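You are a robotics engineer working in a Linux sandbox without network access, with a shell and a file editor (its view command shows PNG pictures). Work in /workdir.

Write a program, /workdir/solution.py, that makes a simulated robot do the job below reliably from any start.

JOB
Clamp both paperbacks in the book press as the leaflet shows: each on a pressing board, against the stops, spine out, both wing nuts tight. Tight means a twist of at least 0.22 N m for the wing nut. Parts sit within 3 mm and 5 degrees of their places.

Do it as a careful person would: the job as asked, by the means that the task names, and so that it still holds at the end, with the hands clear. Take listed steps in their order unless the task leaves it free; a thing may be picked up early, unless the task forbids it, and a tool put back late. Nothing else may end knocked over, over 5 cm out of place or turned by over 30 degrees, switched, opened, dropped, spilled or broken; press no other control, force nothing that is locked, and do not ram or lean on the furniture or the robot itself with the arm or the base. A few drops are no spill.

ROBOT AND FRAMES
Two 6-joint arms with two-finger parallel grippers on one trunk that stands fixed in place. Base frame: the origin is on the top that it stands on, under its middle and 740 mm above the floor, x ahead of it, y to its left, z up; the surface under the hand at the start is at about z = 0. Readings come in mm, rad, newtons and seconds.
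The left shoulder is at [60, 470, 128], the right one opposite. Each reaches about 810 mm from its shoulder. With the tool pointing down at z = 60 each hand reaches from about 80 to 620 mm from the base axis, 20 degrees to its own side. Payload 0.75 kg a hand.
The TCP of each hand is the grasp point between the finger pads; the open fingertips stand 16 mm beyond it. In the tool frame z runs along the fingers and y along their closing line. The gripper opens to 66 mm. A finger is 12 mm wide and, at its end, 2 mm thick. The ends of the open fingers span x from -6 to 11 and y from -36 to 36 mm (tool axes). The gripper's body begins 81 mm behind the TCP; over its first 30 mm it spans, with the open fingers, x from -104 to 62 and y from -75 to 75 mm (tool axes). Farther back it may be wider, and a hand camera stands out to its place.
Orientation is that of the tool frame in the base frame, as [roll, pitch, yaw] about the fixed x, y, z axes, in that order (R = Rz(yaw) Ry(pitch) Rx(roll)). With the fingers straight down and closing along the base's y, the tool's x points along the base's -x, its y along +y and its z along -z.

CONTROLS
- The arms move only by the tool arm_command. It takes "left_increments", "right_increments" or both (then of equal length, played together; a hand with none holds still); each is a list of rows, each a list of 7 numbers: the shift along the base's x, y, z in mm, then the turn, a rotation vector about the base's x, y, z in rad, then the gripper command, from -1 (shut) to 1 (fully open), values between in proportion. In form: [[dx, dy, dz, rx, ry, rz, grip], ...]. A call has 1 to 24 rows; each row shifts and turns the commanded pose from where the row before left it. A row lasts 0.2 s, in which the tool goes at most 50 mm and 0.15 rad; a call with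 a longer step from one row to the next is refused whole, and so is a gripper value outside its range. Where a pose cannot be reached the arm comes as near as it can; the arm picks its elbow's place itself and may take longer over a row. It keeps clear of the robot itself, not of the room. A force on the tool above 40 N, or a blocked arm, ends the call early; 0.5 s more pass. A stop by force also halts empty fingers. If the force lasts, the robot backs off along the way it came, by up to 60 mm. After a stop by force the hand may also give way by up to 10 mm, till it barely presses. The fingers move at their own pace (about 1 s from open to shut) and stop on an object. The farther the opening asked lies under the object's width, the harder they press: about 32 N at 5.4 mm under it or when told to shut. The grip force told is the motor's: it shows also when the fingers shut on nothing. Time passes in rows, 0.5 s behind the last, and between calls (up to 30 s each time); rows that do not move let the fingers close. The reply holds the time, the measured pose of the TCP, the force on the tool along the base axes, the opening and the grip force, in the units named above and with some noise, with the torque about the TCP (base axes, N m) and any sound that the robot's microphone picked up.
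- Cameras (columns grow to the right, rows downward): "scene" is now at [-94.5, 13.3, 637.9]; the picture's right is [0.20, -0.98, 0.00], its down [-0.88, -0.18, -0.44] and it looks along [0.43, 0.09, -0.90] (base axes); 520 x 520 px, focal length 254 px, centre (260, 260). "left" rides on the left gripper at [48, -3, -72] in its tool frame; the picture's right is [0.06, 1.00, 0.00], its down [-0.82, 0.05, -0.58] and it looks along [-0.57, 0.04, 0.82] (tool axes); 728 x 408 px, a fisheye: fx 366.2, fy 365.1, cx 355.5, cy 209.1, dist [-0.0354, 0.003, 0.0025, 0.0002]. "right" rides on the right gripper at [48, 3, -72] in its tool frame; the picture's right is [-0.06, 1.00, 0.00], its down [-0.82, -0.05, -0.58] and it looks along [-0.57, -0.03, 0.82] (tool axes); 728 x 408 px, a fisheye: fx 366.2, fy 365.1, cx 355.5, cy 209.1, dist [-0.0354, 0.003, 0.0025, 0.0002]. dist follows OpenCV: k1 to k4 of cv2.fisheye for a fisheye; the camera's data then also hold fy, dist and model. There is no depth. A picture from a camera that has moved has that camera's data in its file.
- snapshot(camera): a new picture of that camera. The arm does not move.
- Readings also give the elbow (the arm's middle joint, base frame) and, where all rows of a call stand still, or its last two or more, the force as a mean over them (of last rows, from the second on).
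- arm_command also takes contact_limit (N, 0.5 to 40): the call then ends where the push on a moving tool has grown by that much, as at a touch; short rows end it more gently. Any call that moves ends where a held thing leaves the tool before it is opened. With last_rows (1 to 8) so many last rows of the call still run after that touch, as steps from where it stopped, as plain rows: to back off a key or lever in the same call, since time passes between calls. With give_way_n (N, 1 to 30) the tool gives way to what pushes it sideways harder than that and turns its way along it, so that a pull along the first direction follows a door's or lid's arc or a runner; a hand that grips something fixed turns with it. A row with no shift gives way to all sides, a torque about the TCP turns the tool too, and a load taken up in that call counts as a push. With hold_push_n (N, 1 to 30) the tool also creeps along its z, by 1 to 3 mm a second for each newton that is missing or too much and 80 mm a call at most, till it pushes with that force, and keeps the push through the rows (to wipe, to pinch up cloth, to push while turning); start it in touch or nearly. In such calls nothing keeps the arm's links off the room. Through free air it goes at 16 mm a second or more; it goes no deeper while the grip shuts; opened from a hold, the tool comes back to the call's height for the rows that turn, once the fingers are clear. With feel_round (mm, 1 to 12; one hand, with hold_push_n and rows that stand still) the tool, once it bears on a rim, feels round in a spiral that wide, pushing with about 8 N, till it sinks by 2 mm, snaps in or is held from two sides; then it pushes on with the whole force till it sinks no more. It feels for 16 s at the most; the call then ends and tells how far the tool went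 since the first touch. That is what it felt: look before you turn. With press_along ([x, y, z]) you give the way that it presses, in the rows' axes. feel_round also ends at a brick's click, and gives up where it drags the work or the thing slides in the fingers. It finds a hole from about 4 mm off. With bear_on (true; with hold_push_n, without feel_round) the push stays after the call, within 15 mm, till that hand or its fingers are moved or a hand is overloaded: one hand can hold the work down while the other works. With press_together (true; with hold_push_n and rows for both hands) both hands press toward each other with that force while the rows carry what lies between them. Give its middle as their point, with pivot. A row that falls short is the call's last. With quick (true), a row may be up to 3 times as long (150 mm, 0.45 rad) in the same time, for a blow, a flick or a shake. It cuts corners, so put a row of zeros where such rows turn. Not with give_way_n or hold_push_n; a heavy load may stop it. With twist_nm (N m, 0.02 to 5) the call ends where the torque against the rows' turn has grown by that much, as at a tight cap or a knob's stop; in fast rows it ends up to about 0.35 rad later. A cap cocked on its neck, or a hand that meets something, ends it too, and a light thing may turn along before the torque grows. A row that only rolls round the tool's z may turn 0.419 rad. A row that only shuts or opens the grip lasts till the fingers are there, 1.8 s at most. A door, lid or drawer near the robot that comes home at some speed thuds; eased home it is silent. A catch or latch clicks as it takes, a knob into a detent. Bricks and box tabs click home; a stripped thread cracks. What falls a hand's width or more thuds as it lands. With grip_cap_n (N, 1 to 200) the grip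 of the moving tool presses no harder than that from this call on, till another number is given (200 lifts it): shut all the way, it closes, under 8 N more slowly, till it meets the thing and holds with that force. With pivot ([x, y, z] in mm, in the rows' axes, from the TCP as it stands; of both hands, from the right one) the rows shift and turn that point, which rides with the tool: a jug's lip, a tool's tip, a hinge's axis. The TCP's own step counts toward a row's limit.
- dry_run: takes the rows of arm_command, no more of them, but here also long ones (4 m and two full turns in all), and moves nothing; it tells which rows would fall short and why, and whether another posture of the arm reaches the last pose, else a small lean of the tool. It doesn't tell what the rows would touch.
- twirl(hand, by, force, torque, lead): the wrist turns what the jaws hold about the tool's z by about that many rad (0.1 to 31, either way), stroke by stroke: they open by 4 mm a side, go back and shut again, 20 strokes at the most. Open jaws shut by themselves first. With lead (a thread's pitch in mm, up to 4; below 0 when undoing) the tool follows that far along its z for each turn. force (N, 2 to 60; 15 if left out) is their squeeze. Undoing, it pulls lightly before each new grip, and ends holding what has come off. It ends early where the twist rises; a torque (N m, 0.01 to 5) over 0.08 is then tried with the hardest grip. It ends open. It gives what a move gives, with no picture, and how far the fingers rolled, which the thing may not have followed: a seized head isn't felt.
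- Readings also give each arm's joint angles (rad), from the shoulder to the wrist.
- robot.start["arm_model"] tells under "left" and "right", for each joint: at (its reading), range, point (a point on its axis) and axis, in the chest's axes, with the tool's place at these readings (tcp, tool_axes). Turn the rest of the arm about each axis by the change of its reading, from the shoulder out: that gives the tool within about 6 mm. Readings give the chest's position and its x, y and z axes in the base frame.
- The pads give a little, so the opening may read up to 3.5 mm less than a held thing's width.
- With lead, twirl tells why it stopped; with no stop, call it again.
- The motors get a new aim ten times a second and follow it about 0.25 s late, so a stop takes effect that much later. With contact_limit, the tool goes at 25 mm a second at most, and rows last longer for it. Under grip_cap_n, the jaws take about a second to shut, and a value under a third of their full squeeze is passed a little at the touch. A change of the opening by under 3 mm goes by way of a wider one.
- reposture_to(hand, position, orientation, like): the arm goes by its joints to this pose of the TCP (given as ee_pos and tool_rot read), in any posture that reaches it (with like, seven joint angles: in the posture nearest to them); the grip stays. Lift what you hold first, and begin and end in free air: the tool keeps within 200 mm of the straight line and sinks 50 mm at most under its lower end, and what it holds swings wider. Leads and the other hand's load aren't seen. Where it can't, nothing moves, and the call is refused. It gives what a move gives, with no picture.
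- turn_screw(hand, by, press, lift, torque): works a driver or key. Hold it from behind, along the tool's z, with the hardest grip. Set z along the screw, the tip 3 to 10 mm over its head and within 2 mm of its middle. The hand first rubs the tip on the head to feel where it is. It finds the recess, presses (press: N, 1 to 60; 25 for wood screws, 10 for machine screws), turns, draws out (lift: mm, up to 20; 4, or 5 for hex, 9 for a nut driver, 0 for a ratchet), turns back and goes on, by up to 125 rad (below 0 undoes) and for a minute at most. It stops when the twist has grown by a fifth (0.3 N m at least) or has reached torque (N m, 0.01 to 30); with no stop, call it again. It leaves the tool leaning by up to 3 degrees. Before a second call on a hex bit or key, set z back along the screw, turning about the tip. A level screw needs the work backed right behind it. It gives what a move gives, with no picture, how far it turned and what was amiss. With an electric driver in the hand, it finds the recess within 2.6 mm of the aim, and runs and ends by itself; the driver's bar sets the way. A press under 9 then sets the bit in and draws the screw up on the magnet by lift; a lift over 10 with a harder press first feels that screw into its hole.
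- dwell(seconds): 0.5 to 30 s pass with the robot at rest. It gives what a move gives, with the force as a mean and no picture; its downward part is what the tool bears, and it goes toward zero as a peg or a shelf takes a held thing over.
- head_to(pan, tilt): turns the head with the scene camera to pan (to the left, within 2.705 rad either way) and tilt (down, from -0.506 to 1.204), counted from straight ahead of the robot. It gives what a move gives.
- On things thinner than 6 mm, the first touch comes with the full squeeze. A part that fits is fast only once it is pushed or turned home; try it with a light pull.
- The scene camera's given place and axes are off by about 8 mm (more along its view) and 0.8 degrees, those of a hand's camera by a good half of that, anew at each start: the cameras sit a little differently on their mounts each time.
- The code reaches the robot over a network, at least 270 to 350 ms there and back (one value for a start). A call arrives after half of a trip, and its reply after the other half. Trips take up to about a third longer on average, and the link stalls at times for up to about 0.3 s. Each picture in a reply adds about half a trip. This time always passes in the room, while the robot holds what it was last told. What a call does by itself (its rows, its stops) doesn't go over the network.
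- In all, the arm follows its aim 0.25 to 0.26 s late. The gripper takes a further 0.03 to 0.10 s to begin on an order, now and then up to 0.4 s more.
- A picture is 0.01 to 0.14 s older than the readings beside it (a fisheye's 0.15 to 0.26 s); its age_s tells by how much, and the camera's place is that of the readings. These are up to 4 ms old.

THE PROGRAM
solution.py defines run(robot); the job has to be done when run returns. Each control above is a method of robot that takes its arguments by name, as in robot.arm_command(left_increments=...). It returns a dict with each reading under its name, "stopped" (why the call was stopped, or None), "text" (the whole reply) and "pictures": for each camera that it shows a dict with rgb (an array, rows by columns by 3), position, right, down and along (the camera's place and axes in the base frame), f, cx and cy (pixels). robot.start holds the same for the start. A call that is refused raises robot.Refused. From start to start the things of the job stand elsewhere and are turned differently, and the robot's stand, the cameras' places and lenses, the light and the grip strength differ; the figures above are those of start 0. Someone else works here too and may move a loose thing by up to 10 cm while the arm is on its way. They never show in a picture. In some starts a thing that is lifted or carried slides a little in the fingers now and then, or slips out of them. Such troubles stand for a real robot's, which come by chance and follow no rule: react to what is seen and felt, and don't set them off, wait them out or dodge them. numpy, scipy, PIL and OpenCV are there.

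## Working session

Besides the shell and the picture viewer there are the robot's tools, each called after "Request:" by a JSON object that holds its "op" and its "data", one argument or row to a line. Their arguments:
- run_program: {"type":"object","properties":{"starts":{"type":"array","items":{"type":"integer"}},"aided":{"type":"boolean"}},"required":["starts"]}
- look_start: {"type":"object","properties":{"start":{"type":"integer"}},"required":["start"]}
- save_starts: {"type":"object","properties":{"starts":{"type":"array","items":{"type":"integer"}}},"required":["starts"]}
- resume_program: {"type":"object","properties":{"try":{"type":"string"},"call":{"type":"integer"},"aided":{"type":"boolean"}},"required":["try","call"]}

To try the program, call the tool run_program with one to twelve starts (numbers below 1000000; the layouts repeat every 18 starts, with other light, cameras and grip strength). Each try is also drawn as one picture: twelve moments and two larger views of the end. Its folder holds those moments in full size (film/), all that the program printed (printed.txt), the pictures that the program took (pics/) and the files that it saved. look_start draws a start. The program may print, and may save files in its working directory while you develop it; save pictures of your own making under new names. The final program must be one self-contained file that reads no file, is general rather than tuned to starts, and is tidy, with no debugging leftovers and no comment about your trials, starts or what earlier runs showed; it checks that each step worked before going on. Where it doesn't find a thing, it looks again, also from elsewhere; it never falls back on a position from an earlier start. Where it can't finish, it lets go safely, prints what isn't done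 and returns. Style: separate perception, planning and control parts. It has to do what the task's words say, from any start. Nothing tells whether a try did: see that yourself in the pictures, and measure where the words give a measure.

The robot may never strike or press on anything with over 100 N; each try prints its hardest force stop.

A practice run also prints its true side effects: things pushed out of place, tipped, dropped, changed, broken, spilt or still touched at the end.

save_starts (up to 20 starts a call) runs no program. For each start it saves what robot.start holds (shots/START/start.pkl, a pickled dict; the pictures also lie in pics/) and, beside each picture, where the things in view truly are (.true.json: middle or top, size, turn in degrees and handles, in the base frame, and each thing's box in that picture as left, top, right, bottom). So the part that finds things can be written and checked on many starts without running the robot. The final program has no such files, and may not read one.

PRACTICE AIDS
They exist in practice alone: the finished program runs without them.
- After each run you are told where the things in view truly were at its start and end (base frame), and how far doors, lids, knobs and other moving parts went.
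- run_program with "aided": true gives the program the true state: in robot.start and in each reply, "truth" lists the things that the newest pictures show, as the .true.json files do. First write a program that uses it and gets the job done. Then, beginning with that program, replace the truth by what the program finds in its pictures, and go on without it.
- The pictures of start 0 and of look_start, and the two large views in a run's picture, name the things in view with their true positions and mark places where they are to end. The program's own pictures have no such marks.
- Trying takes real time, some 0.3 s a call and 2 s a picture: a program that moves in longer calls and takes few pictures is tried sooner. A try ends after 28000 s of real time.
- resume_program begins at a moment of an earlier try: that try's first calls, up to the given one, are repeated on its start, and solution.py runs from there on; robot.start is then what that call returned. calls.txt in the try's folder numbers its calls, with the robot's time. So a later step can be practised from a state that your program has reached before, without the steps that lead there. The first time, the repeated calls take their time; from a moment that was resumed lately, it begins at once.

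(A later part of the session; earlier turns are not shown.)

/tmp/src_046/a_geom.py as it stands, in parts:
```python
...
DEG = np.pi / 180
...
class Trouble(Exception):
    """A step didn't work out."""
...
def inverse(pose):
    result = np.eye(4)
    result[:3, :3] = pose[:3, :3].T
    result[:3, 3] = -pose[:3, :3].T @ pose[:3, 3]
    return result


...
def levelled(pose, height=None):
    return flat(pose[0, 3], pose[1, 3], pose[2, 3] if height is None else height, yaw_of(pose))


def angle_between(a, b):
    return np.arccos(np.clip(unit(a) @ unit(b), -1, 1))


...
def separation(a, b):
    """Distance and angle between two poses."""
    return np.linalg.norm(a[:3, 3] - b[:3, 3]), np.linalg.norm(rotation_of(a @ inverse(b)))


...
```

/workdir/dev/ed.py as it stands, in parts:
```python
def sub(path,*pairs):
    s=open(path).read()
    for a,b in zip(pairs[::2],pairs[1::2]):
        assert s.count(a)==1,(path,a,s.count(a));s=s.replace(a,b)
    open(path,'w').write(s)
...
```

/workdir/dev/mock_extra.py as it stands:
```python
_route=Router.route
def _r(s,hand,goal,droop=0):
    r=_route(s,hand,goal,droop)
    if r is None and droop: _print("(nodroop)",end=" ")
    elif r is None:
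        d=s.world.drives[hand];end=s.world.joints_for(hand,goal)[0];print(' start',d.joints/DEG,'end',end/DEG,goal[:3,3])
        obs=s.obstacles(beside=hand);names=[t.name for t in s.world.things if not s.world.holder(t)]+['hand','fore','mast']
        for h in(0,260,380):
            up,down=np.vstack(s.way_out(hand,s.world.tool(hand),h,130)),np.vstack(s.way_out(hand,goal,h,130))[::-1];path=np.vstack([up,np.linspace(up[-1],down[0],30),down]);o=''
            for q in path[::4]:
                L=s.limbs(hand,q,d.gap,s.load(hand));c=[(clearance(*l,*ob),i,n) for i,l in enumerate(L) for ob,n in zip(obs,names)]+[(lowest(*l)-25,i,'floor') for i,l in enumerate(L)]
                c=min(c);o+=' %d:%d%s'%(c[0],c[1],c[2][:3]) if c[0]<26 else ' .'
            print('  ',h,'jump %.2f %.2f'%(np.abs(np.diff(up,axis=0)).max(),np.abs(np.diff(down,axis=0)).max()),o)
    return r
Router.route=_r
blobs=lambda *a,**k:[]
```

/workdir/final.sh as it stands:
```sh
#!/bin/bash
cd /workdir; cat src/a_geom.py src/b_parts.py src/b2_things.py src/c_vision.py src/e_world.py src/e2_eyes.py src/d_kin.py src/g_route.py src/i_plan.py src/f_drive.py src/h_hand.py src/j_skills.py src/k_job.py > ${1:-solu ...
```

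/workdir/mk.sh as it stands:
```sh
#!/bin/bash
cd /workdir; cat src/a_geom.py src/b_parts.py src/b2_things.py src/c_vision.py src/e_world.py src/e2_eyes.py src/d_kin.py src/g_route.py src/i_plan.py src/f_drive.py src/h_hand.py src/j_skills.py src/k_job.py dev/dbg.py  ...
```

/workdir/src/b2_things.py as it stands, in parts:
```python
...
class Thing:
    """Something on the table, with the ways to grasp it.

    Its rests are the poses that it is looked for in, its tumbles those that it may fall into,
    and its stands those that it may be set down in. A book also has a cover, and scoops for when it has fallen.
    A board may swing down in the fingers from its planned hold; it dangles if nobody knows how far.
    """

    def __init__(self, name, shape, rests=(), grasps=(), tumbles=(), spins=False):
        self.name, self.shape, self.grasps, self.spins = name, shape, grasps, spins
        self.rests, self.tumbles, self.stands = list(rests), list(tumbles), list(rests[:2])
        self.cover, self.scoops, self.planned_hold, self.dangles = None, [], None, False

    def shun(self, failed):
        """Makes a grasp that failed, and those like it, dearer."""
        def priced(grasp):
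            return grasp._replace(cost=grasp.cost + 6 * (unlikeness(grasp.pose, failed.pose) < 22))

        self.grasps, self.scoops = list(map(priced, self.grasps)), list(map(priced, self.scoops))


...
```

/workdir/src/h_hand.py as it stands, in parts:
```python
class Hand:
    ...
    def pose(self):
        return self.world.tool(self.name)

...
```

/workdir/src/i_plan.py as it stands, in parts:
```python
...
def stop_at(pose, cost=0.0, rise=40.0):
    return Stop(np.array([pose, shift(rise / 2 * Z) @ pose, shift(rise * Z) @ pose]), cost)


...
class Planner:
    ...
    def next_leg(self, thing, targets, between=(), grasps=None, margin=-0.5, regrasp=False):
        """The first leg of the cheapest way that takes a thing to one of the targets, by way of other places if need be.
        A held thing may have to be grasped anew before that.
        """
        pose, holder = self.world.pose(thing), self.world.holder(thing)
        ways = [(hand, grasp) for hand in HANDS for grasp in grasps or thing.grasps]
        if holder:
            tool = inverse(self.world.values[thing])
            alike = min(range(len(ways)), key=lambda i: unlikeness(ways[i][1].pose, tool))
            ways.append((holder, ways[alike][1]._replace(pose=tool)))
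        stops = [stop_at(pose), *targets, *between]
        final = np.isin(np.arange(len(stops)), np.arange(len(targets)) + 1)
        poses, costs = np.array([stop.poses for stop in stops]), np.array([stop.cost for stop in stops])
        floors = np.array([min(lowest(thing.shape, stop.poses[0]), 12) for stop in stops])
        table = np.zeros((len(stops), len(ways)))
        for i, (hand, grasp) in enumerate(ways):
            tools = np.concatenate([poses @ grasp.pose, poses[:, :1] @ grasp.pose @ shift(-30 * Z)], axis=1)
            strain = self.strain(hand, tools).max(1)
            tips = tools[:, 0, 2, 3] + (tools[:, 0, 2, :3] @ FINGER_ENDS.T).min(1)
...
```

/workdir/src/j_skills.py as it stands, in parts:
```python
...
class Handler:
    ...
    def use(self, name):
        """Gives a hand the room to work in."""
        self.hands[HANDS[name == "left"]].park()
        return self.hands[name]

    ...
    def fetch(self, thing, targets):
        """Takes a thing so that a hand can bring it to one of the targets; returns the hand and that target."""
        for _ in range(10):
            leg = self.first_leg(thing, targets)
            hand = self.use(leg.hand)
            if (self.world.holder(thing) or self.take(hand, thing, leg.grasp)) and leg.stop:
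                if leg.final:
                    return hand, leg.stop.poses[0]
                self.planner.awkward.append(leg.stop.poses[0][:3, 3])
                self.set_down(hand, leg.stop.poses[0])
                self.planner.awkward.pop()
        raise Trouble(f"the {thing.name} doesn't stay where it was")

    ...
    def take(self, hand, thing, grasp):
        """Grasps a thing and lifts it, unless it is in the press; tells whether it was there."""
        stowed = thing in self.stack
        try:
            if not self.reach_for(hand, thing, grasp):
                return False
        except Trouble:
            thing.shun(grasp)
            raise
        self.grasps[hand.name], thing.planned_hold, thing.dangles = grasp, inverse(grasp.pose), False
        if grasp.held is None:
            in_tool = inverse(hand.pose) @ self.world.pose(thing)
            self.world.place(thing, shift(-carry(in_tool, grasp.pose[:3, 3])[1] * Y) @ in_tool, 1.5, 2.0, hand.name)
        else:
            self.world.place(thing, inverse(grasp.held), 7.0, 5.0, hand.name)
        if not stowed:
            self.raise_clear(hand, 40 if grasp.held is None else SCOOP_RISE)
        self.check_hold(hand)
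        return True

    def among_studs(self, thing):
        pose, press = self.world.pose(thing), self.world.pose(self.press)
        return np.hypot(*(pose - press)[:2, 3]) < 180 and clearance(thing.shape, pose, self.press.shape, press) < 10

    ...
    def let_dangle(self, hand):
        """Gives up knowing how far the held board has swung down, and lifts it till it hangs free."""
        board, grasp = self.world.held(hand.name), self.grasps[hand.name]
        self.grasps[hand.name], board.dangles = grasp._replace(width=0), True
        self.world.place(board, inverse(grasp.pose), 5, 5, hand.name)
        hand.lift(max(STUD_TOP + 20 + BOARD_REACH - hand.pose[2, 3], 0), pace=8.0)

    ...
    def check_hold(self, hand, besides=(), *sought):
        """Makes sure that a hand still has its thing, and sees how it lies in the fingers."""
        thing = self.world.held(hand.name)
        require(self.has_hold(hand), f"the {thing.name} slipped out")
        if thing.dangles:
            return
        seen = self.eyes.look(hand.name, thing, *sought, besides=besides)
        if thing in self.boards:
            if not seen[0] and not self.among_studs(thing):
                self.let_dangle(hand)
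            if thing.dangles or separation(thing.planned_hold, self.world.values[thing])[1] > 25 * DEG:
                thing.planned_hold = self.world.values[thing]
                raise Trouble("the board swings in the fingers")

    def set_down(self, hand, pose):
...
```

```bash
cd /workdir && grep -n "planned_hold" -r src dev | cut -c1-160; grep -n "def levelled" -A4 src/a_geom.py; cat > /tmp/e.py <<'E'
import sys;sys.path.insert(0,'dev')
from ed import *
sub('src/b2_things.py','A board may swing down in the fingers from its planned hold; it dangles if nobody knows how far.',
 'A board may swing down in the fingers on the way to the stop that it is bound for; it dangles if nobody knows how far.',
 'self.planned_hold','self.bound_for')
sub('src/j_skills.py','''            hand = self.use(leg.hand)
''','''            hand, thing.bound_for = self.use(leg.hand), leg.stop
''','self.grasps[hand.name], thing.planned_hold, thing.dangles = grasp, inverse(grasp.pose), False','self.grasps[hand.name], thing.dangles = grasp, False',
'''            if not seen[0] and not self.among_studs(thing):
                self.let_dangle(hand)
            if thing.dangles or separation(thing.planned_hold, self.world.values[thing])[1] > 25 * DEG:
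                thing.planned_hold = self.world.values[thing]
                raise Trouble("the board swings in the fingers")
''','''            swing = separation(inverse(self.grasps[hand.name].pose), self.world.values[thing])[1]
            if (not seen[0] or swing > 60 * DEG) and not self.among_studs(thing):
                self.let_dangle(hand)
            if thing.dangles or swing > 20 * DEG and thing.bound_for and not self.planner.next_leg(thing, [thing.bound_for]):
                thing.bound_for = None
                raise Trouble("the board swings in the fingers")
''')
sub('src/i_plan.py','stops = [stop_at(pose), *targets, *between]','stops = [stop_at(levelled(pose) if angle_between(pose[:3, 2], Z) < 3 * DEG else pose), *targets, *between]')
E
python /tmp/e.py; grep -n "def allows" -B2 -A12 src/g_route.py; grep -nE "PLAN press|held|STOPPED|PRINT" runs/046_start106/log.txt | head -14 | cut -c1-250;  grep -nE "PLAN press|PRINT" runs/046_start11[12]/log.txt | head -14 | cut -c1-250
```

```text
src/b2_things.py:17:        self.cover, self.scoops, self.planned_hold, self.dangles = None, [], None, False
src/j_skills.py:279:        self.grasps[hand.name], thing.planned_hold, thing.dangles = grasp, inverse(grasp.pose), False
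src/j_skills.py:320:            if thing.dangles or separation(thing.planned_hold, self.world.values[thing])[1] > 25 * DEG:
src/j_skills.py:321:                thing.planned_hold = self.world.values[thing]
98:def levelled(pose, height=None):
99-    return flat(pose[0, 3], pose[1, 3], pose[2, 3] if height is None else height, yaw_of(pose))
100-
101-
102-def angle_between(a, b):
71-        return min(heights + [clearance(*solid, *obstacle) for solid in solids for obstacle in obstacles])
72-
73:    def allows(self, hand, joints, spare):
74-        within = self.world.drives[hand].arm.room(joints) > self.SPARE_ANGLE
75-        return (spare > self.SPARE_REACH) & within & (joints[..., 4] > 0.25) & (np.abs(joints[..., 3]) < 2.2)
76-
77-    def line(self, hand, start, goal):
78-        """Joint readings along the straight way between two tool poses."""
79-        distance, angle = separation(start, goal)
80-        count = int(max(distance / 6, angle / 0.04)) + 2
81-        return self.world.joints_for(hand, [blend(start, goal, share) for share in np.linspace(0, 1, count)])[0]
82-
83-    def drawn_in(self, hand, pose):
84-        """A tool pose moved towards the shoulder as far as the arm's reach asks."""
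85-        inward = unit((self.world.drives[hand].arm.shoulder - carry(pose, -200 * Z)) * (1, 1, 0))
17:[ 28] PLAN pressing board places 0 0.0s ('left', 'grasp', [2], 'final', array([ 349.7,  147.7,   55.9,   -0.1,    0. , -100.4]))
21:[ 41]  see left pressing board OK (49 0.31 0.26) (132 0.92 0.68) chi 249 d [  2.   -0.  -22.   -0.1 -13.5   0.1] at [394.5 451.3  38. ] yaw 78.2 up [ -1.3 -12.8  55.8] held [  2.8  -0.1 -19.7  -0.4 -13.5   0. ]
24:[ 47]  see left pressing board OK (131 0.14 0.00) (126 0.98 0.77) chi 19764 d [  1.8   0.1 -25.9   0.2 -16.   -0. ] at [318.  199.6 248.6] yaw -100.8 up [ 3.1 15.8 55. ] held [ 11.7  -0.2 -44.   -0.2 -29.5   0.1]
28:[ 50]  see left pressing board OK (128 0.48 0.16) (127 1.00 0.69) chi 716 d [-0.3  0.1 -4.9 -0.1 -3.1 -0. ] at [276.5 161.  157.6] yaw -100.7 up [ 0.3  3.3 57.2] held [ 14.1  -0.2 -48.3  -0.3 -32.6   0. ]
32:[ 53]  see left pressing board OK (127 0.99 0.66) chi 4 d [ 0.1 -0.  -0.3  0.  -0.3 -0. ] at [326.2 193.8 193.7] yaw -100.5 up [ 0.3  0.  57.3] held [ 14.2  -0.3 -48.4  -0.3 -32.7   0.1]
36:[ 55]  see left pressing board OK (127 1.00 0.70) chi 3 d [ 0.1 -0.  -0.2 -0.1 -0.2  0. ] at [347.7 160.3 158.2] yaw -101.1 up [-0.6  0.8 57.3] held [ 14.3  -0.3 -48.5  -0.4 -32.7   0.1]
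40:[ 62] STOPPED arm_command stopped in row 4 (left hand): the force on the tool passed its limit at 40 N (the readings are from after the stop); the commanded pose is now the measured one
41:[ 62] PRINT Trouble: the left hand was stopped in row 4 (left hand): the force on the tool passed its limit at 40 N (the readings are from after the stop); the commanded pose is now the measured one.
43:[ 65]  see left pressing board FAIL (125 0.19 0.09) (120 0.29 0.07) chi 3 d [-0.1 -0.7 -1.9  0.3 -0.9 -0.1] at [239.6 296.8  80.2] yaw -118.8 up [19.  13.9 52.2] held [ 14.3  -0.3 -48.5  -0.4 -32.8   0.1]
45:[ 66] STOPPED arm_command stopped in row 20 (left hand): the held thing left the tool; the commanded pose is now the measured one
61:[ 76] PLAN pressing board places 0 0.1s ('left', 'grasp', [], 'final', array([160.,  30.,   8.,   0.,   0.,  60.]))
62:[ 79] STOPPED arm_command stopped in row 9 (left hand): the force on the tool passed its limit at 43 N (the readings are from after the stop); the commanded pose is now the measured one
63:[ 79] PRINT Trouble: the left hand was stopped in row 9 (left hand): the force on the tool passed its limit at 43 N (the readings are from after the stop); the commanded pose is now the measured one.
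65:[ 82] STOPPED arm_command stopped in row 3 (left hand): the force on the tool passed its limit at 47 N (the readings are from after the stop); the commanded pose is now the measured one
runs/046_start111/log.txt:17:[ 29] PLAN pressing board places 0 0.0s ('left', 'grasp', [0], 'final', array([288.4,  63.5,  56. ,   0. ,  -0. ,   2.6]))
runs/046_start111/log.txt:22:[ 43] PRINT Trouble: the left hand was stopped in row 9 (left hand): the held thing left the tool; the commanded pose is now the measured one.
runs/046_start111/log.txt:32:[ 52] PLAN pressing board places 0 0.0s ('left', 'grasp', [0], 'final', array([289.5,  62.9,  56. ,  -0. ,  -0.1,   2.7]))
runs/046_start111/log.txt:141:[166] PLAN pressing board places 0 0.0s ('left', 'grasp', [0], 'final', array([290. ,  62.6,  85.2,   0. ,  -0.1,   2.7]))
runs/046_start111/log.txt:726:[817] PRINT Both paperbacks are clamped.
runs/046_start112/log.txt:17:[ 28] PLAN pressing board places 0 0.0s ('left', 'grasp', [0], 'final', array([239.4, 133.2,  56. ,  -0.1,  -0.1, 176.3]))
runs/046_start112/log.txt:152:[152] PLAN pressing board places 0 0.0s ('left', 'grasp', [0], 'final', array([239.9, 133.1,  84.9,  -0.1,  -0.2, 176.2]))
runs/046_start112/log.txt:239:[210] PRINT Trouble: the right hand was stopped in row 9 (right hand): the held thing left the tool; the commanded pose is now the measured one.
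runs/046_start112/log.txt:573:[406] PRINT Trouble: no hand can bring the pink paperback to its place.
runs/046_start112/log.txt:1233:[1065] PRINT Both paperbacks are clamped.
```

```bash
cd /workdir && ./mk.sh && cat mock.sh && (timeout 200 python dev/mock.py 0 16 2>&1 | tail -4); rm -rf /tmp/src_049; cp -r src /tmp/src_049
```

```text
#!/bin/bash
export OMP_NUM_THREADS=1 OPENBLAS_NUM_THREADS=1
(python /workdir/dev/mock.py 0 1 2 3 4 5 6 7 8 > /tmp/a.txt 2>&1 & python /workdir/dev/mock.py 9 10 11 12 13 14 15 16 17 > /tmp/b.txt 2>&1; wait); cat /tmp/a.txt /tmp/b.txt
pr:L[0] gr:R[3] gr:L[10] pr:L[0] pi:R[3] pi:L[10] pl:R[10] pl:L[3] wi:R[27] l lean 0 wi:R[2] l lean 0 Both paperbacks are clamped.
start 0 calls 597 rows 3994 23s
pr:L[0] gr:R[8] pr:L[0] pi:R[6] pl:R[3] pl:L[3] wi:R[3] l lean 0 wi:R[1] wi:L[0] l lean 0 Both paperbacks are clamped.
start 16 calls 564 rows 3692 27s
```

Request:
{"op": "run_program", "data": {
  "starts": [114,115,116,117,119,124,125,131,142,143,149,161]
}}

```text
start 114: the program ran to its end; ended at 1754 s after 806 calls; force stops 0; side effects: none; picture: runs/049_start114/film.png
truly, at the start (base frame, mm): press base middle [236.0, 24.0, 67.0], turned -110.0 degrees; pressing board middle [252.0, 336.0, 27.0], turned -91.0 degrees; green paperback middle [408.0, -184.0, 61.0], turned -90.0 degrees; pressing board middle [370.0, 333.0, 27.0], turned -91.0 degrees; pink paperback middle [408.0, -239.0, 61.0], turned -90.0 degrees; press platen middle [265.0, -269.0, 43.0], turned -90.0 degrees; wing nut middle [368.0, -329.0, 20.0], turned -90.0 degrees; wing nut middle [431.0, -313.0, 20.0], turned 0.0 degrees; book press leaflet middle [553.0, 101.0, 133.0], turned -88.0 degrees; press parts holder middle [353.0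, -269.0, 15.0], turned -90.0 degrees; board rest middle [311.0, 335.0, 11.0], turned -91.0 degrees
truly, at the end (base frame, mm): press base middle [236.0, 24.0, 67.0], turned -110.0 degrees; pressing board middle [236.0, 25.0, 83.0], turned -110.0 degrees; green paperback middle [231.0, 27.0, 69.0], turned 54.0 degrees; pressing board middle [236.0, 24.0, 54.0], turned 69.0 degrees; pink paperback middle [230.0, 26.0, 96.0], turned 63.0 degrees; press platen middle [235.0, 25.0, 126.0], turned 70.0 degrees; wing nut middle [267.0, 108.0, 133.0], turned -122.0 degrees; wing nut middle [205.0, -60.0, 133.0], turned -157.0 degrees; board rest middle [311.0, 335.0, 11.0], turned -91.0 degrees; press parts holder middle [353.0, -269.0, 15.0], turned -90.0 degrees; book pocket packet middle [660.0, -555.0, 85.0], turned -88.0 degrees
Both paperbacks are clamped.

start 115: the program ran to its end; ended at 1696 s after 778 calls; force stops 2, the hardest at 40 N; side effects: none; picture: runs/049_start115/film.png
truly, at the start (base frame, mm): press base middle [238.0, 77.0, 67.0], turned -21.0 degrees; pressing board middle [277.0, 488.0, 27.0], turned -127.0 degrees; green paperback middle [410.0, -85.0, 61.0], turned -90.0 degrees; pressing board middle [371.0, 416.0, 27.0], turned -127.0 degrees; pink paperback middle [410.0, -140.0, 61.0], turned -90.0 degrees; press platen middle [267.0, -170.0, 43.0], turned -90.0 degrees; wing nut middle [373.0, -268.0, 20.0], turned 86.0 degrees; wing nut middle [418.0, -261.0, 20.0], turned -51.0 degrees; press parts holder middle [355.0, -170.0, 15.0], turned -90.0 degrees; book press leaflet middle [600.0, 180.0, 133.0], turned -89.0 degrees; board rest middle [324.0, 452.0, 11.0], turned -127.0 degrees
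truly, at the end (base frame, mm): press base middle [241.0, 85.0, 67.0], turned -18.0 degrees; pressing board middle [241.0, 85.0, 54.0], turned -18.0 degrees; green paperback middle [238.0, 79.0, 69.0], turned -148.0 degrees; pressing board middle [241.0, 85.0, 83.0], turned 162.0 degrees; pink paperback middle [238.0, 79.0, 96.0], turned -131.0 degrees; press platen middle [241.0, 85.0, 126.0], turned -18.0 degrees; wing nut middle [155.0, 112.0, 133.0], turned -173.0 degrees; wing nut middle [327.0, 57.0, 133.0], turned 82.0 degrees; board rest middle [324.0, 452.0, 11.0], turned -127.0 degrees
Trouble: the right hand was stopped in row 20 (right hand): the held thing left the tool; the commanded pose is now the measured one.
Trouble: the left hand was stopped in row 6 (left hand): the force on the tool passed its limit at 40 N (the readings are from after the stop); the commanded pose is now the measured one.
Trouble: the wing nut slipped out.
Trouble: the left hand was stopped in row 6 (left hand): the force on the tool passed its limit at 40 N (the readings are from after the stop); the commanded pose is now the measured one.
Trouble: the wing nut slipped out.
Both paperbacks are clamped.

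start 116: the program ran to its end; ended at 1831 s after 832 calls; force stops 0; side effects: none; picture: runs/049_start116/film.png
truly, at the start (base frame, mm): press base middle [352.0, 106.0, 67.0], turned 136.0 degrees; pressing board middle [260.0, 453.0, 27.0], turned -101.0 degrees; green paperback middle [410.0, -85.0, 61.0], turned -90.0 degrees; pressing board middle [376.0, 429.0, 27.0], turned -101.0 degrees; pink paperback middle [410.0, -140.0, 61.0], turned -90.0 degrees; press platen middle [267.0, -170.0, 43.0], turned -90.0 degrees; wing nut middle [356.0, -257.0, 20.0], turned 19.0 degrees; wing nut middle [474.0, -252.0, 20.0], turned -36.0 degrees; press parts holder middle [355.0, -170.0, 15.0], turned -90.0 degrees; book press leaflet middle [627.0, 114.0, 133.0], turned -91.0 degrees; board rest middle [318.0, 441.0, 11.0], turned -101.0 degrees; chalk packet middle [680.0, -335.0, 70.0], turned -93.0 degrees
truly, at the end (base frame, mm): press base middle [352.0, 106.0, 67.0], turned 137.0 degrees; pressing board middle [352.0, 105.0, 54.0], turned -43.0 degrees; green paperback middle [356.0, 110.0, 69.0], turned 115.0 degrees; pressing board middle [353.0, 106.0, 83.0], turned 136.0 degrees; pink paperback middle [355.0, 111.0, 96.0], turned 131.0 degrees; press platen middle [351.0, 107.0, 126.0], turned -43.0 degrees; wing nut middle [417.0, 44.0, 133.0], turned 76.0 degrees; wing nut middle [287.0, 168.0, 133.0], turned 147.0 degrees; board rest middle [318.0, 441.0, 11.0], turned -101.0 degrees
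Both paperbacks are clamped.

start 117: the program ran to its end; ended at 1607 s after 749 calls; force stops 0; side effects: none; picture: runs/049_start117/film.png
truly, at the start (base frame, mm): press base middle [327.0, 36.0, 67.0], turned -121.0 degrees; pressing board middle [220.0, 325.0, 27.0], turned -85.0 degrees; green paperback middle [410.0, -185.0, 61.0], turned -90.0 degrees; pressing board middle [338.0, 336.0, 27.0], turned -85.0 degrees; pink paperback middle [410.0, -240.0, 61.0], turned -90.0 degrees; press platen middle [173.0, -245.0, 26.0], turned -101.0 degrees; wing nut middle [387.0, -373.0, 20.0], turned 136.0 degrees; wing nut middle [495.0, -334.0, 20.0], turned -56.0 degrees; press parts holder middle [356.0, -270.0, 15.0], turned -90.0 degrees; board rest middle [279.0, 330.0, 11.0], turned -85.0 degrees; chalk packet middle [680.0, -435.0, 70.0], turned -93.0 degrees; book pocket packet middle [660.0, -555.0, 85.0], turned -88.0 degrees; eraser packet middle [680.0, -435.0, 42.0], turned -88.0 degrees; price tag packet middle [660.0, 595.0, 85.0], turned -86.0 degrees
truly, at the end (base frame, mm): press base middle [327.0, 36.0, 67.0], turned -121.0 degrees; pressing board middle [327.0, 37.0, 83.0], turned 59.0 degrees; green paperback middle [323.0, 40.0, 69.0], turned -109.0 degrees; pressing board middle [327.0, 36.0, 54.0], turned -121.0 degrees; pink paperback middle [322.0, 40.0, 96.0], turned -93.0 degrees; press platen middle [328.0, 37.0, 126.0], turned -121.0 degrees; wing nut middle [280.0, -41.0, 133.0], turned 174.0 degrees; wing nut middle [374.0, 113.0, 133.0], turned -124.0 degrees; board rest middle [279.0, 330.0, 11.0], turned -85.0 degrees; press parts holder middle [356.0, -270.0, 15.0], turned -90.0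 degrees
Both paperbacks are clamped.

start 119: the program ran to its end; ended at 2159 s after 997 calls; force stops 0; side effects: none; picture: runs/049_start119/film.png
truly, at the start (base frame, mm): press base middle [319.0, 94.0, 67.0], turned 175.0 degrees; pressing board middle [290.0, 391.0, 27.0], turned -68.0 degrees; green paperback middle [406.0, -69.0, 61.0], turned -90.0 degrees; pressing board middle [399.0, 436.0, 27.0], turned -68.0 degrees; pink paperback middle [406.0, -124.0, 61.0], turned -90.0 degrees; press platen middle [407.0, -304.0, 26.0], turned -180.0 degrees; wing nut middle [342.0, -204.0, 20.0], turned 10.0 degrees; wing nut middle [521.0, -218.0, 7.0], turned -104.0 degrees; press parts holder middle [351.0, -154.0, 15.0], turned -90.0 degrees; book press leaflet middle [616.0, 159.0, 133.0], turned -92.0 degrees; board rest middle [344.0, 414.0, 11.0], turned -68.0 degrees; chalk packet middle [680.0, -335.0, 70.0], turned -93.0 degrees; eraser packet middle [680.0, -335.0, 42.0], turned -88.0 degrees; staple packet middle [680.0, -335.0, 14.0], turned -91.0 degrees; book pocket packet middle [660.0, -455.0, 85.0], turned -88.0 degrees; carbon paper packet middle [660.0, -455.0, 51.0], turned -91.0 degrees
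truly, at the end (base frame, mm): press base middle [319.0, 94.0, 67.0], turned 175.0 degrees; pressing board middle [320.0, 93.0, 83.0], turned 175.0 degrees; green paperback middle [321.0, 99.0, 69.0], turned 177.0 degrees; pressing board middle [320.0, 94.0, 54.0], turned 175.0 degrees; pink paperback middle [321.0, 100.0, 96.0], turned 173.0 degrees; press platen middle [318.0, 95.0, 126.0], turned -5.0 degrees; wing nut middle [409.0, 86.0, 133.0], turned 65.0 degrees; wing nut middle [229.0, 102.0, 132.0], turned -143.0 degrees; board rest middle [344.0, 414.0, 11.0], turned -68.0 degrees
Trouble: the left hand was stopped in row 19 (left hand): the held thing left the tool; the commanded pose is now the measured one.
Trouble: the wing nut doesn't go on the stud.
Both paperbacks are clamped.

start 124: the program ran to its end; ended at 1561 s after 710 calls; force stops 0; side effects: none; picture: runs/049_start124/film.png
truly, at the start (base frame, mm): press base middle [345.0, 138.0, 67.0], turned -101.0 degrees; pressing board middle [283.0, 466.0, 27.0], turned -102.0 degrees; green paperback middle [410.0, -85.0, 61.0], turned -90.0 degrees; pressing board middle [398.0, 442.0, 27.0], turned -102.0 degrees; pink paperback middle [410.0, -140.0, 61.0], turned -90.0 degrees; press platen middle [267.0, -170.0, 43.0], turned -90.0 degrees; wing nut middle [353.0, -207.0, 20.0], turned 144.0 degrees; wing nut middle [474.0, -241.0, 20.0], turned -54.0 degrees; press parts holder middle [355.0, -170.0, 15.0], turned -90.0 degrees; book press leaflet middle [615.0, 79.0, 133.0], turned -89.0 degrees; board rest middle [341.0, 454.0, 11.0], turned -102.0 degrees; chalk packet middle [680.0, -335.0, 70.0], turned -93.0 degrees
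truly, at the end (base frame, mm): press base middle [345.0, 138.0, 67.0], turned -101.0 degrees; pressing board middle [344.0, 138.0, 54.0], turned -101.0 degrees; green paperback middle [339.0, 137.0, 69.0], turned 59.0 degrees; pressing board middle [344.0, 139.0, 83.0], turned -101.0 degrees; pink paperback middle [339.0, 138.0, 96.0], turned 71.0 degrees; press platen middle [344.0, 138.0, 126.0], turned 79.0 degrees; wing nut middle [362.0, 227.0, 132.0], turned -177.0 degrees; wing nut middle [328.0, 50.0, 133.0], turned -57.0 degrees; board rest middle [340.0, 454.0, 11.0], turned -102.0 degrees
Both paperbacks are clamped.

start 125: the program ran to its end; ended at 2209 s after 1035 calls; force stops 0; side effects: none; picture: runs/049_start125/film.png
truly, at the start (base frame, mm): press base middle [361.0, 16.0, 67.0], turned -10.0 degrees; pressing board middle [277.0, 266.0, 27.0], turned -57.0 degrees; green paperback middle [410.0, -135.0, 61.0], turned -90.0 degrees; pressing board middle [376.0, 330.0, 27.0], turned -57.0 degrees; pink paperback middle [410.0, -190.0, 61.0], turned -90.0 degrees; press platen middle [267.0, -220.0, 43.0], turned -90.0 degrees; wing nut middle [370.0, -280.0, 20.0], turned -90.0 degrees; wing nut middle [484.0, -269.0, 20.0], turned -136.0 degrees; book press leaflet middle [621.0, 43.0, 133.0], turned -88.0 degrees; press parts holder middle [355.0, -220.0, 15.0], turned -90.0 degrees; board rest middle [326.0, 298.0, 11.0], turned -57.0 degrees; chalk packet middle [680.0, -385.0, 70.0], turned -93.0 degrees
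truly, at the end (base frame, mm): press base middle [358.0, 19.0, 67.0], turned -15.0 degrees; pressing board middle [359.0, 20.0, 83.0], turned -15.0 degrees; green paperback middle [356.0, 14.0, 69.0], turned 168.0 degrees; pressing board middle [359.0, 20.0, 54.0], turned -15.0 degrees; pink paperback middle [357.0, 14.0, 96.0], turned -173.0 degrees; press platen middle [357.0, 21.0, 126.0], turned -15.0 degrees; wing nut middle [271.0, 43.0, 133.0], turned -110.0 degrees; wing nut middle [445.0, -4.0, 133.0], turned -79.0 degrees; board rest middle [326.0, 298.0, 11.0], turned -57.0 degrees; press parts holder middle [355.0, -220.0, 15.0], turned -90.0 degrees; book pocket packet middle [660.0, -505.0, 85.0], turned -88.0 degrees
Trouble: the green paperback slipped out.
Trouble: the wing nut doesn't go on the stud.
Trouble: the wing nut isn't on its stud.
Both paperbacks are clamped.

start 131: the program ran to its end; ended at 1741 s after 803 calls; force stops 0; side effects: none; picture: runs/049_start131/film.png
truly, at the start (base frame, mm): press base middle [365.0, 19.0, 67.0], turned -169.0 degrees; pressing board middle [268.0, 424.0, 27.0], turned -116.0 degrees; green paperback middle [410.0, -135.0, 61.0], turned -90.0 degrees; pressing board middle [373.0, 372.0, 27.0], turned -116.0 degrees; pink paperback middle [410.0, -190.0, 61.0], turned -90.0 degrees; press platen middle [267.0, -220.0, 43.0], turned -90.0 degrees; wing nut middle [370.0, -323.0, 20.0], turned 33.0 degrees; wing nut middle [547.0, -304.0, 12.0], turned -75.0 degrees; board rest middle [320.0, 398.0, 11.0], turned -116.0 degrees; press parts holder middle [355.0, -220.0, 15.0], turned -90.0 degrees
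truly, at the end (base frame, mm): press base middle [365.0, 19.0, 67.0], turned -169.0 degrees; pressing board middle [366.0, 19.0, 83.0], turned -170.0 degrees; green paperback middle [363.0, 24.0, 69.0], turned 169.0 degrees; pressing board middle [366.0, 18.0, 54.0], turned -170.0 degrees; pink paperback middle [364.0, 24.0, 96.0], turned -180.0 degrees; press platen middle [366.0, 18.0, 126.0], turned 10.0 degrees; wing nut middle [454.0, 35.0, 133.0], turned 56.0 degrees; wing nut middle [277.0, 2.0, 133.0], turned -118.0 degrees; board rest middle [320.0, 398.0, 11.0], turned -116.0 degrees; press parts holder middle [355.0, -220.0, 15.0], turned -90.0 degrees
Trouble: the pink paperback slipped out.
Both paperbacks are clamped.

start 142: the program ran to its end; ended at 2654 s after 1253 calls; force stops 4, the hardest at 40 N; side effects: none; picture: runs/049_start142/film.png
truly, at the start (base frame, mm): press base middle [345.0, 138.0, 67.0], turned -101.0 degrees; pressing board middle [283.0, 466.0, 27.0], turned -102.0 degrees; green paperback middle [410.0, -85.0, 61.0], turned -90.0 degrees; pressing board middle [398.0, 442.0, 27.0], turned -102.0 degrees; pink paperback middle [410.0, -140.0, 61.0], turned -90.0 degrees; press platen middle [267.0, -170.0, 43.0], turned -90.0 degrees; wing nut middle [353.0, -207.0, 20.0], turned 144.0 degrees; wing nut middle [474.0, -241.0, 20.0], turned -54.0 degrees; press parts holder middle [355.0, -170.0, 15.0], turned -90.0 degrees; book press leaflet middle [615.0, 79.0, 133.0], turned -89.0 degrees; chalk packet middle [680.0, -335.0, 70.0], turned -93.0 degrees; board rest middle [341.0, 454.0, 11.0], turned -102.0 degrees
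truly, at the end (base frame, mm): press base middle [411.0, 119.0, 67.0], turned -69.0 degrees; pressing board middle [411.0, 120.0, 54.0], turned 111.0 degrees; green paperback middle [405.0, 118.0, 69.0], turned -114.0 degrees; pressing board middle [412.0, 118.0, 83.0], turned 111.0 degrees; pink paperback middle [405.0, 118.0, 96.0], turned -76.0 degrees; press platen middle [411.0, 118.0, 126.0], turned -69.0 degrees; wing nut middle [379.0, 203.0, 133.0], turned -69.0 degrees; wing nut middle [443.0, 35.0, 133.0], turned -165.0 degrees; board rest middle [341.0, 454.0, 11.0], turned -102.0 degrees
Trouble: the right hand was stopped in row 2 (right hand): the force on the tool passed its limit at 40 N (the readings are from after the stop); the commanded pose is now the measured one.
Trouble: the green paperback doesn't come to its place.
Trouble: the green paperback doesn't come to its place.
Trouble: the green paperback isn't where it was put.
Trouble: the left hand was stopped in row 4 (left hand): the force on the tool passed its limit at 40 N (the readings are from after the stop); the commanded pose is now the measured one.
Trouble: the left hand was stopped in row 3 (left hand): the force on the tool passed its limit at 40 N (the readings are from after the stop); the commanded pose is now the measured one.
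Trouble: the left hand was stopped in row 4 (left hand): the force on the tool passed its limit at 40 N (the readings are from after the stop); the commanded pose is now the measured one.
Both paperbacks are clamped.

start 143: the program ran to its end; ended at 1777 s after 823 calls; force stops 0; side effects: none; picture: runs/049_start143/film.png
truly, at the start (base frame, mm): press base middle [361.0, 16.0, 67.0], turned -10.0 degrees; pressing board middle [277.0, 266.0, 27.0], turned -57.0 degrees; green paperback middle [410.0, -135.0, 61.0], turned -90.0 degrees; pressing board middle [376.0, 330.0, 27.0], turned -57.0 degrees; pink paperback middle [410.0, -190.0, 61.0], turned -90.0 degrees; press platen middle [267.0, -220.0, 43.0], turned -90.0 degrees; wing nut middle [370.0, -280.0, 20.0], turned -90.0 degrees; wing nut middle [484.0, -269.0, 20.0], turned -136.0 degrees; press parts holder middle [355.0, -220.0, 15.0], turned -90.0 degrees; board rest middle [326.0, 298.0, 11.0], turned -57.0 degrees; book press leaflet middle [621.0, 43.0, 133.0], turned -88.0 degrees
truly, at the end (base frame, mm): press base middle [361.0, 15.0, 67.0], turned -11.0 degrees; pressing board middle [361.0, 15.0, 83.0], turned -10.0 degrees; green paperback middle [358.0, 10.0, 69.0], turned -19.0 degrees; pressing board middle [362.0, 15.0, 54.0], turned -10.0 degrees; pink paperback middle [359.0, 9.0, 96.0], turned -14.0 degrees; press platen middle [360.0, 16.0, 126.0], turned -11.0 degrees; wing nut middle [273.0, 32.0, 133.0], turned -127.0 degrees; wing nut middle [450.0, -1.0, 132.0], turned -29.0 degrees; board rest middle [326.0, 298.0, 11.0], turned -57.0 degrees; press parts holder middle [355.0, -220.0, 15.0], turned -90.0 degrees
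Both paperbacks are clamped.

start 149: the program ran to its end; ended at 1699 s after 812 calls; force stops 0; side effects: none; picture: runs/049_start149/film.png
truly, at the start (base frame, mm): press base middle [365.0, 19.0, 67.0], turned -169.0 degrees; pressing board middle [268.0, 424.0, 27.0], turned -116.0 degrees; green paperback middle [410.0, -135.0, 61.0], turned -90.0 degrees; pressing board middle [373.0, 372.0, 27.0], turned -116.0 degrees; pink paperback middle [410.0, -190.0, 61.0], turned -90.0 degrees; press platen middle [267.0, -220.0, 43.0], turned -90.0 degrees; wing nut middle [370.0, -323.0, 20.0], turned 33.0 degrees; wing nut middle [547.0, -304.0, 12.0], turned -75.0 degrees; press parts holder middle [355.0, -220.0, 15.0], turned -90.0 degrees; board rest middle [320.0, 398.0, 11.0], turned -116.0 degrees; drawing pin packet middle [680.0, 525.0, 70.0], turned -91.0 degrees; price tag packet middle [660.0, 645.0, 85.0], turned -86.0 degrees; paper clip packet middle [680.0, 525.0, 42.0], turned -86.0 degrees; index card packet middle [660.0, 645.0, 51.0], turned -93.0 degrees; rubber band packet middle [680.0, 525.0, 14.0], turned -93.0 degrees; envelope packet middle [660.0, 645.0, 17.0], turned -88.0 degrees
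truly, at the end (base frame, mm): press base middle [365.0, 19.0, 67.0], turned -169.0 degrees; pressing board middle [366.0, 20.0, 83.0], turned 11.0 degrees; green paperback middle [365.0, 25.0, 69.0], turned 140.0 degrees; pressing board middle [366.0, 19.0, 54.0], turned -169.0 degrees; pink paperback middle [364.0, 25.0, 96.0], turned -147.0 degrees; press platen middle [365.0, 20.0, 126.0], turned 11.0 degrees; wing nut middle [454.0, 36.0, 133.0], turned -69.0 degrees; wing nut middle [277.0, 2.0, 133.0], turned -112.0 degrees; board rest middle [320.0, 398.0, 11.0], turned -116.0 degrees; press parts holder middle [355.0, -220.0, 15.0], turned -90.0 degrees
Both paperbacks are clamped.

start 161: the program ran to its end; ended at 2979 s after 1377 calls; force stops 0; side effects: none; picture: runs/049_start161/film.png
truly, at the start (base frame, mm): press base middle [361.0, 16.0, 67.0], turned -10.0 degrees; pressing board middle [277.0, 266.0, 27.0], turned -57.0 degrees; green paperback middle [410.0, -135.0, 61.0], turned -90.0 degrees; pressing board middle [376.0, 330.0, 27.0], turned -57.0 degrees; pink paperback middle [410.0, -190.0, 61.0], turned -90.0 degrees; press platen middle [267.0, -220.0, 43.0], turned -90.0 degrees; wing nut middle [370.0, -280.0, 20.0], turned -90.0 degrees; wing nut middle [484.0, -269.0, 20.0], turned -136.0 degrees; press parts holder middle [355.0, -220.0, 15.0], turned -90.0 degrees; board rest middle [326.0, 298.0, 11.0], turned -57.0 degrees; book press leaflet middle [621.0, 43.0, 133.0], turned -88.0 degrees
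truly, at the end (base frame, mm): press base middle [359.0, 14.0, 67.0], turned -8.0 degrees; pressing board middle [360.0, 13.0, 83.0], turned -8.0 degrees; green paperback middle [358.0, 8.0, 69.0], turned -95.0 degrees; pressing board middle [358.0, 14.0, 55.0], turned -8.0 degrees; pink paperback middle [359.0, 8.0, 96.0], turned -95.0 degrees; press platen middle [360.0, 12.0, 126.0], turned -8.0 degrees; wing nut middle [270.0, 27.0, 134.0], turned 80.0 degrees; wing nut middle [427.0, 65.0, 12.0], turned 173.0 degrees; board rest middle [326.0, 298.0, 11.0], turned -57.0 degrees; press parts holder middle [355.0, -220.0, 15.0], turned -90.0 degrees
Trouble: the wing nut doesn't go on the stud.
Trouble: the wing nut doesn't go on the stud.
Trouble: the wing nut doesn't go on the stud.
Trouble: the wing nut doesn't go on the stud.
Trouble: the wing nut doesn't go on the stud.
Trouble: the wing nut doesn't go on the stud.
Trouble: the wing nut doesn't go on the stud.
Trouble: the right hand was stopped in row 10 (right hand): the held thing left the tool; the commanded pose is now the measured one.
Trouble: the wing nut isn't where it was put.
Trouble: the left hand was stopped in row 13 (left hand): the held thing left the tool; the commanded pose is now the measured one.
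Trouble: no hand can bring the wing nut to its place.
Trouble: no hand can bring the wing nut to its place.
Trouble: no hand can bring the wing nut to its place.
Trouble: no hand can bring the wing nut to its place.
Trouble: no hand can bring the wing nut to its place.
Not done: screw on the second wing nut, tighten the wing nuts.
```

```bash
cd /workdir; f=runs/049_start142/log.txt; n=$(grep -n "STOPPED" $f | head -1 | cut -d: -f1); sed -n "$((n-22)),$((n+75))p" $f | grep -vE "see (scene|left|right) (press|pressing board|platen|wing|pink|parts)" | cut -c1-235
```

```text
[ 77]  see right green paperback OK (54 0.78 0.51) chi 4 d [ 6.9 -7.4  0.4  0.1  1.2 -0.8] at [435.1 -78.9  63.6] yaw -179.5 up [  0.5 -57.2   2.5] 
[ 79]  see right green paperback OK (53 0.77 0.48) chi 3 d [-3.   1.7  0.4 -0.2 -0.   0.1] at [437.3 -79.4  62.3] yaw -179.4 up [  0.5 -57.2   2.4] 
[ 81]  see right green paperback OK (54 0.76 0.47) chi 1 d [-0.8  0.4 -0.   0.   0.1 -0.6] at [438.  -79.4  62. ] yaw -179.4 up [  0.5 -57.2   2.4] 
[ 85]  see right green paperback OK (40 0.75 0.26) chi 1 d [-1.3 -0.3 -0.6 -1.1  0.1 -0.7] at [438.  -80.5  87.6] yaw -179.4 up [  0.6 -57.2   3. ] held [-0.5 -2.2 -0.4 -0.9  0.2 -0.6]
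[ 85] hold right at [440.9 -77.8 131.8]  F [  0.1  -0.6 -11.5] T [ 0.25 -0.3   0.19] gap 19.8 32.9
[ 88]  see scene green paperback FAIL (53 0.91 0.42) chi 71 d [15.5  5.6 -3.4  0.1  0.1  0.2] at [279.9 146.8 182.6] yaw -100.6 up [34.5 -7.2 45.2] held [-0.5 -2.2 -0.4 -0.9  0.2 -0.6]
[ 89]  see right green paperback OK (39 0.69 0.28) (39 0.56 0.25) chi 1 d [ 0.2 -0.2  0.1  0.1 -0.2  0.2] at [279.9 146.6 182.8] yaw -100.5 up [34.4 -7.1 45.3] held [-0.3 -2.3 -0.3 -0.7  0.1 -0.5]
[ 89] hold right at [245.1 154.6 210.8]  F [ -1.4 -26.9  -7.2] T [-0.11  0.25 -0.26] gap 19.2 33.2
[ 89]    in press green paperback [ 12.  -68.1 183.9 -37.8   0.6   1.2] 
[ 92]  see right green paperback FAIL (39 0.13 0.13) (38 0.68 0.36) chi 5 d [-0.  -0.1 -0.4  0.3 -0.5 -0.2] at [308.8 156.7 129.6] yaw -100.2 up [34.7 -6.7 45.1] held [-0.3 -2.3 -0.3 -0.8  0.1 -0.5]
[ 92] hold right at [275.8 164.9 155.9]  F [-4.5 27.1  0.8] T [ 0.    0.35 -0.71] gap 19.6 33.0
[ 92]    in press green paperback [ -3.8 -39.9 129.  -38.    0.2   0.9] 
[ 97]  see right green paperback FAIL (40 0.12 0.01) (20 0.65 0.23) chi 0 d [ 0.  -0.2 -0.   0.1 -0.1  0. ] at [335.6 148.6 110.5] yaw -100.4 up [34.1 -6.4 45.6] held [-0.3 -2.3 -0.3 -0.8  0.  -0.5]
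[ 97] hold right at [301.3 157.7 137. ]  F [-15.6 -18.6   8.6] T [-1.01  0.04 -0.97] gap 19.6 32.6
[ 97]    in press green paperback [ -0.9 -13.  110.7 -37.1   0.1   0.3] 
[100] STOPPED arm_command stopped in row 2 (right hand): the force on the tool passed its limit at 40 N (the readings are from after the stop); the commanded pose is now the measured one
[100] PRINT Trouble: the right hand was stopped in row 2 (right hand): the force on the tool passed its limit at 40 N (the readings are from after the stop); the commanded pose is now the measured one.
[100] CLEAR left at [265.4 493.9 305.2]  F [2.2 0.8 3.6] T [-0.04  0.39 -0.06] gap 55.6 0.1
[101] CLEAR right at [302.9 156.9 123.9]  F [ 3.2  9.7 -0.7] T [ 0.26 -0.03  0.11] gap 20.4 33.5
[104]  see right green paperback FAIL (39 0.44 0.30) (34 0.62 0.66) chi 30 d [  7.8  -0.9   0.4  -0.2   0.2 -10.4] at [329.9 140.1 158.9] yaw -102.1 up [36.1 -7.6 43.9] held [-0.3 -2.3 -0.3 -0.8  0.  -0.5]
[104] hold right at [297.2 150.2 187.1]  F [ -1.1  -3.4 -10.2] T [ 0.35 -0.12  0.26] gap 19.5 32.8
[104]    in press green paperback [  8.5 -17.2 159.1 -39.9   0.3  -1.5] 
[109] SCAN [('press', [357, 139, 66], -96), ('press', [408, 456, 15], 79), ('pink ', [413, -134, 59], -180), ('plate', [273, -165, 40], -91), ('wing ', [488, -234, 12], 144), ('leafl', [634, 84, 133], -85), ('wing ', [354, -201, 21], -
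[109] PLAN green paperback places 0 0.0s ('right', 'grasp', [], 'final', array([343. , 140.3,  97.7, -27.6,  30.8, -92.1]))
[112]  see scene green paperback FAIL (54 0.63 0.00) chi 9 d [-6.2  0.3  3.1  1.5 -0.4  4. ] at [290.3 145.2 162.4] yaw -96.7 up [34.7 -3.4 45.5] held [-0.3 -2.3 -0.3 -0.8  0.1 -0.5]
[113]  see right green paperback FAIL (39 0.10 0.00) (30 0.73 0.37) chi 0 d [-0.5 -0.1 -0.1  0.1 -0.1  0.6] at [290.3 145.2 162.4] yaw -96.7 up [34.7 -3.4 45.5] held [-0.3 -2.3 -0.3 -0.8  0.1 -0.5]
[113] hold right at [255.7 152.5 188.9]  F [0.1 5.3 3.5] T [-0.14  0.17 -0.31] gap 19.5 33.2
[113]    in press green paperback [  0.7 -65.7 163.7 -38.   -0.8  -0.9] 
[115]  see right green paperback FAIL (39 0.08 0.01) (30 0.77 0.30) chi 0 d [-0.9 -0.1 -0.  -0.   0.   1. ] at [320.9 142.1 131.2] yaw -95.8 up [33.6 -3.5 46.3] held [-0.3 -2.3 -0.3 -0.8  0.1 -0.5]
[115] hold right at [286.5 148.7 156.8]  F [-0.3  5.1  4.4] T [-0.1   0.11 -0.34] gap 19.5 32.9
[115]    in press green paperback [ -0.7 -32.  129.5 -36.7  -0.2   0.2] 
[120]  see right green paperback FAIL (39 0.10 0.01) (33 0.64 0.33) chi 0 d [-0.3 -0.3  0.1 -0.  -0.   0.4] at [338.6 141.5 109.2] yaw -95.5 up [33.5 -3.4 46.4] held [-0.3 -2.3 -0.3 -0.8  0.1 -0.5]
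[120] hold right at [303.1 147.7 134.9]  F [-17.  -12.6   6.8] T [-0.62  0.16 -0.72] gap 19.5 32.7
[120]    in press green paperback [ -1.7 -15.6 107.4 -36.6  -0.2   0.6] 
[134]  see right green paperback FAIL (52 0.42 0.02) (52 0.58 0.56) chi 2 d [ 3.7 -4.1  0.9  0.  -0.7  1.6] at [324.  141.5  70.6] yaw -96.1 up [-0.7 -0.2 57.3] 
[137]  see right green paperback OK (107 0.56 0.26) (115 0.84 0.56) chi 61 d [ 26.2   7.   -0.5  -1.2  -0.7 -15.2] at [328.3 115.5  70.3] yaw -111.2 up [ 0.6  0.2 57.3] 
[137] INSPECT green paperback False [ 25.4 -23.5  68.5  -1.2  -0.6 -15.1]
[137] PUSH 0 2.0 [ 25.4 -18.  -15.1]
[141]  see left green paperback OK (107 0.91 0.87) chi 5 d [-0.3  0.8 -0.3  1.   0.3 -0.2] at [329.  115.8  70. ] yaw -111.3 up [ 0.   0.3 57.3] 
[141] INSPECT green paperback True [ 25.2 -23.1  68.3  -0.6  -0.5 -15.2]
[148]  see left green paperback OK (111 0.95 0.84) chi 39 d [  2.2   1.3  -0.8  -0.4  -0.6 -14. ] at [347.5 111.8  70.2] yaw -110.1 up [-0.2  0.4 57.3] 
[148] INSPECT green paperback True [ 27.2  -4.2  68.3  -0.4  -0.6 -13.9]
[148] PUSHED 0 True [ 27.2   1.3 -13.9]
[148] PUSH 0 2.0 [ 27.2   1.3 -13.9]
[150]  see left green paperback OK (109 0.94 0.83) chi 1 d [-0.  -0.2  0.2  0.  -0.  -0.3] at [347.4 111.8  70.3] yaw -110.2 up [-0.2  0.5 57.3] 
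[150] INSPECT green paperback True [ 27.2  -4.3  68.4  -0.4  -0.7 -14.1]
[157]  see left green paperback OK (111 0.93 0.83) chi 38 d [  0.6   3.2  -1.1  -0.3  -0.4 -13.8] at [349.3 111.1  70. ] yaw -109.9 up [-0.3  0.3 57.3] 
[157] INSPECT green paperback True [ 27.8  -2.4  68.1  -0.3  -0.4 -13.7]
[157] PUSHED 0 True [ 27.8   3.1 -13.7]
[157] PUSH 0 2.0 [ 27.8   3.1 -13.7]
[159]  see left green paperback OK (107 0.92 0.83) chi 2 d [-0.6  0.4 -0.5  0.1  0.   0.1] at [349.6 111.1  69.7] yaw -109.9 up [-0.4  0.2 57.3] 
[159] INSPECT green paperback True [ 27.6  -2.2  67.9  -0.2  -0.3 -13.7]
[167]  see left green paperback OK (109 0.93 0.83) chi 38 d [  0.7   3.1  -0.9  -0.2  -0.5 -13.8] at [349.3 110.6  70. ] yaw -110.0 up [-0.4  0.4 57.3] 
[167] INSPECT green paperback True [ 28.2  -2.5  68.2  -0.2  -0.5 -13.7]
[167] PUSHED 0 True [ 28.2   3.  -13.7]
[167] PUSH 0 2.0 [ 28.2   3.  -13.7]
[169]  see left green paperback OK (107 0.93 0.84) chi 0 d [-0.   0.2 -0.1  0.1  0.   0.1] at [349.4 110.6  70. ] yaw -109.9 up [-0.4  0.4 57.3] 
[169] INSPECT green paperback True [ 28.2  -2.4  68.1  -0.1  -0.4 -13.7]
[176]  see left green paperback OK (109 0.93 0.83) chi 38 d [ -0.7   3.6  -2.3  -0.2  -0.2 -13.5] at [350.  111.2  68.7] yaw -109.6 up [-0.4  0.1 57.3] 
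```

```bash
cd /workdir && f=runs/049_start161/log.txt; n=$(grep -n "go on the stud" $f | head -1 | cut -d: -f1); m=$(grep -n "STEP" $f | tail -1 | cut -d: -f1); sed -n "$m,$((n+3))p" $f | grep -vE "see (scene|left|right) (press|platen|parts)|hold " | cut -c1-235 | head -64; grep -E "PLAN wing" $f | cut -c1-200 | head -14
```

```text
[1377] STEP 8 park t 2978.7 cpu 317
[282] PLAN wing nut places 0 0.2s ('right', 'grasp', [5], 'final', array([270.5,  30.9, 127.6,  -0.2,   0.3, -40.1]))
[404] PLAN wing nut places 0 0.1s ('right', 'grasp', [], 'final', array([270.5,  30.4, 127.8,  -0.3,   0.2, -70. ]))
[503] PLAN wing nut places 0 0.1s ('right', 'grasp', [], 'final', array([270.6,  30.5, 127.8,  -0.3,   0.2, -70. ]))
[606] PLAN wing nut places 0 0.1s ('right', 'grasp', [], 'final', array([270.7,  30.4, 127.8,  -0.3,   0.2, -85. ]))
[710] PLAN wing nut places 0 0.1s ('right', 'grasp', [], 'final', array([270.7,  30.3, 127.7,  -0.3,   0.2, -84.9]))
[819] PLAN wing nut places 0 0.1s ('right', 'grasp', [], 'final', array([270.7,  30.2, 127.7,  -0.3,   0.2, -69.9]))
[926] PLAN wing nut places 0 0.1s ('right', 'grasp', [], 'final', array([270.8,  30.1, 127.7,  -0.3,   0.2, -84.9]))
[1035] PLAN wing nut places 0 0.1s ('right', 'grasp', [], 'final', array([271. ,  29.6, 127.7,  -0.3,   0.1, -84.7]))
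[1156] PLAN wing nut places 0 0.1s ('right', 'grasp', [3], 'final', array([448.4,  -0.5, 126.8,   0.2,   0.4, 125.4]))
[1183] PLAN wing nut places 0 0.1s ('right', 'grasp', [122], 'final', array([ 448.1,   -0.9,  126.9,   -0.5,   -0.2, -174.6]))
[1274] PLAN wing nut places 0 0.2s None
[1278] PLAN wing nut places 3543 5.1s None
[1280] PLAN wing nut places 0 2.4s ('left', 'grasp', [], 'final', array([160. ,   0. ,   9.2,  67. , -71.3, -46.9]))
[1311] PLAN wing nut places 0 0.2s None
```

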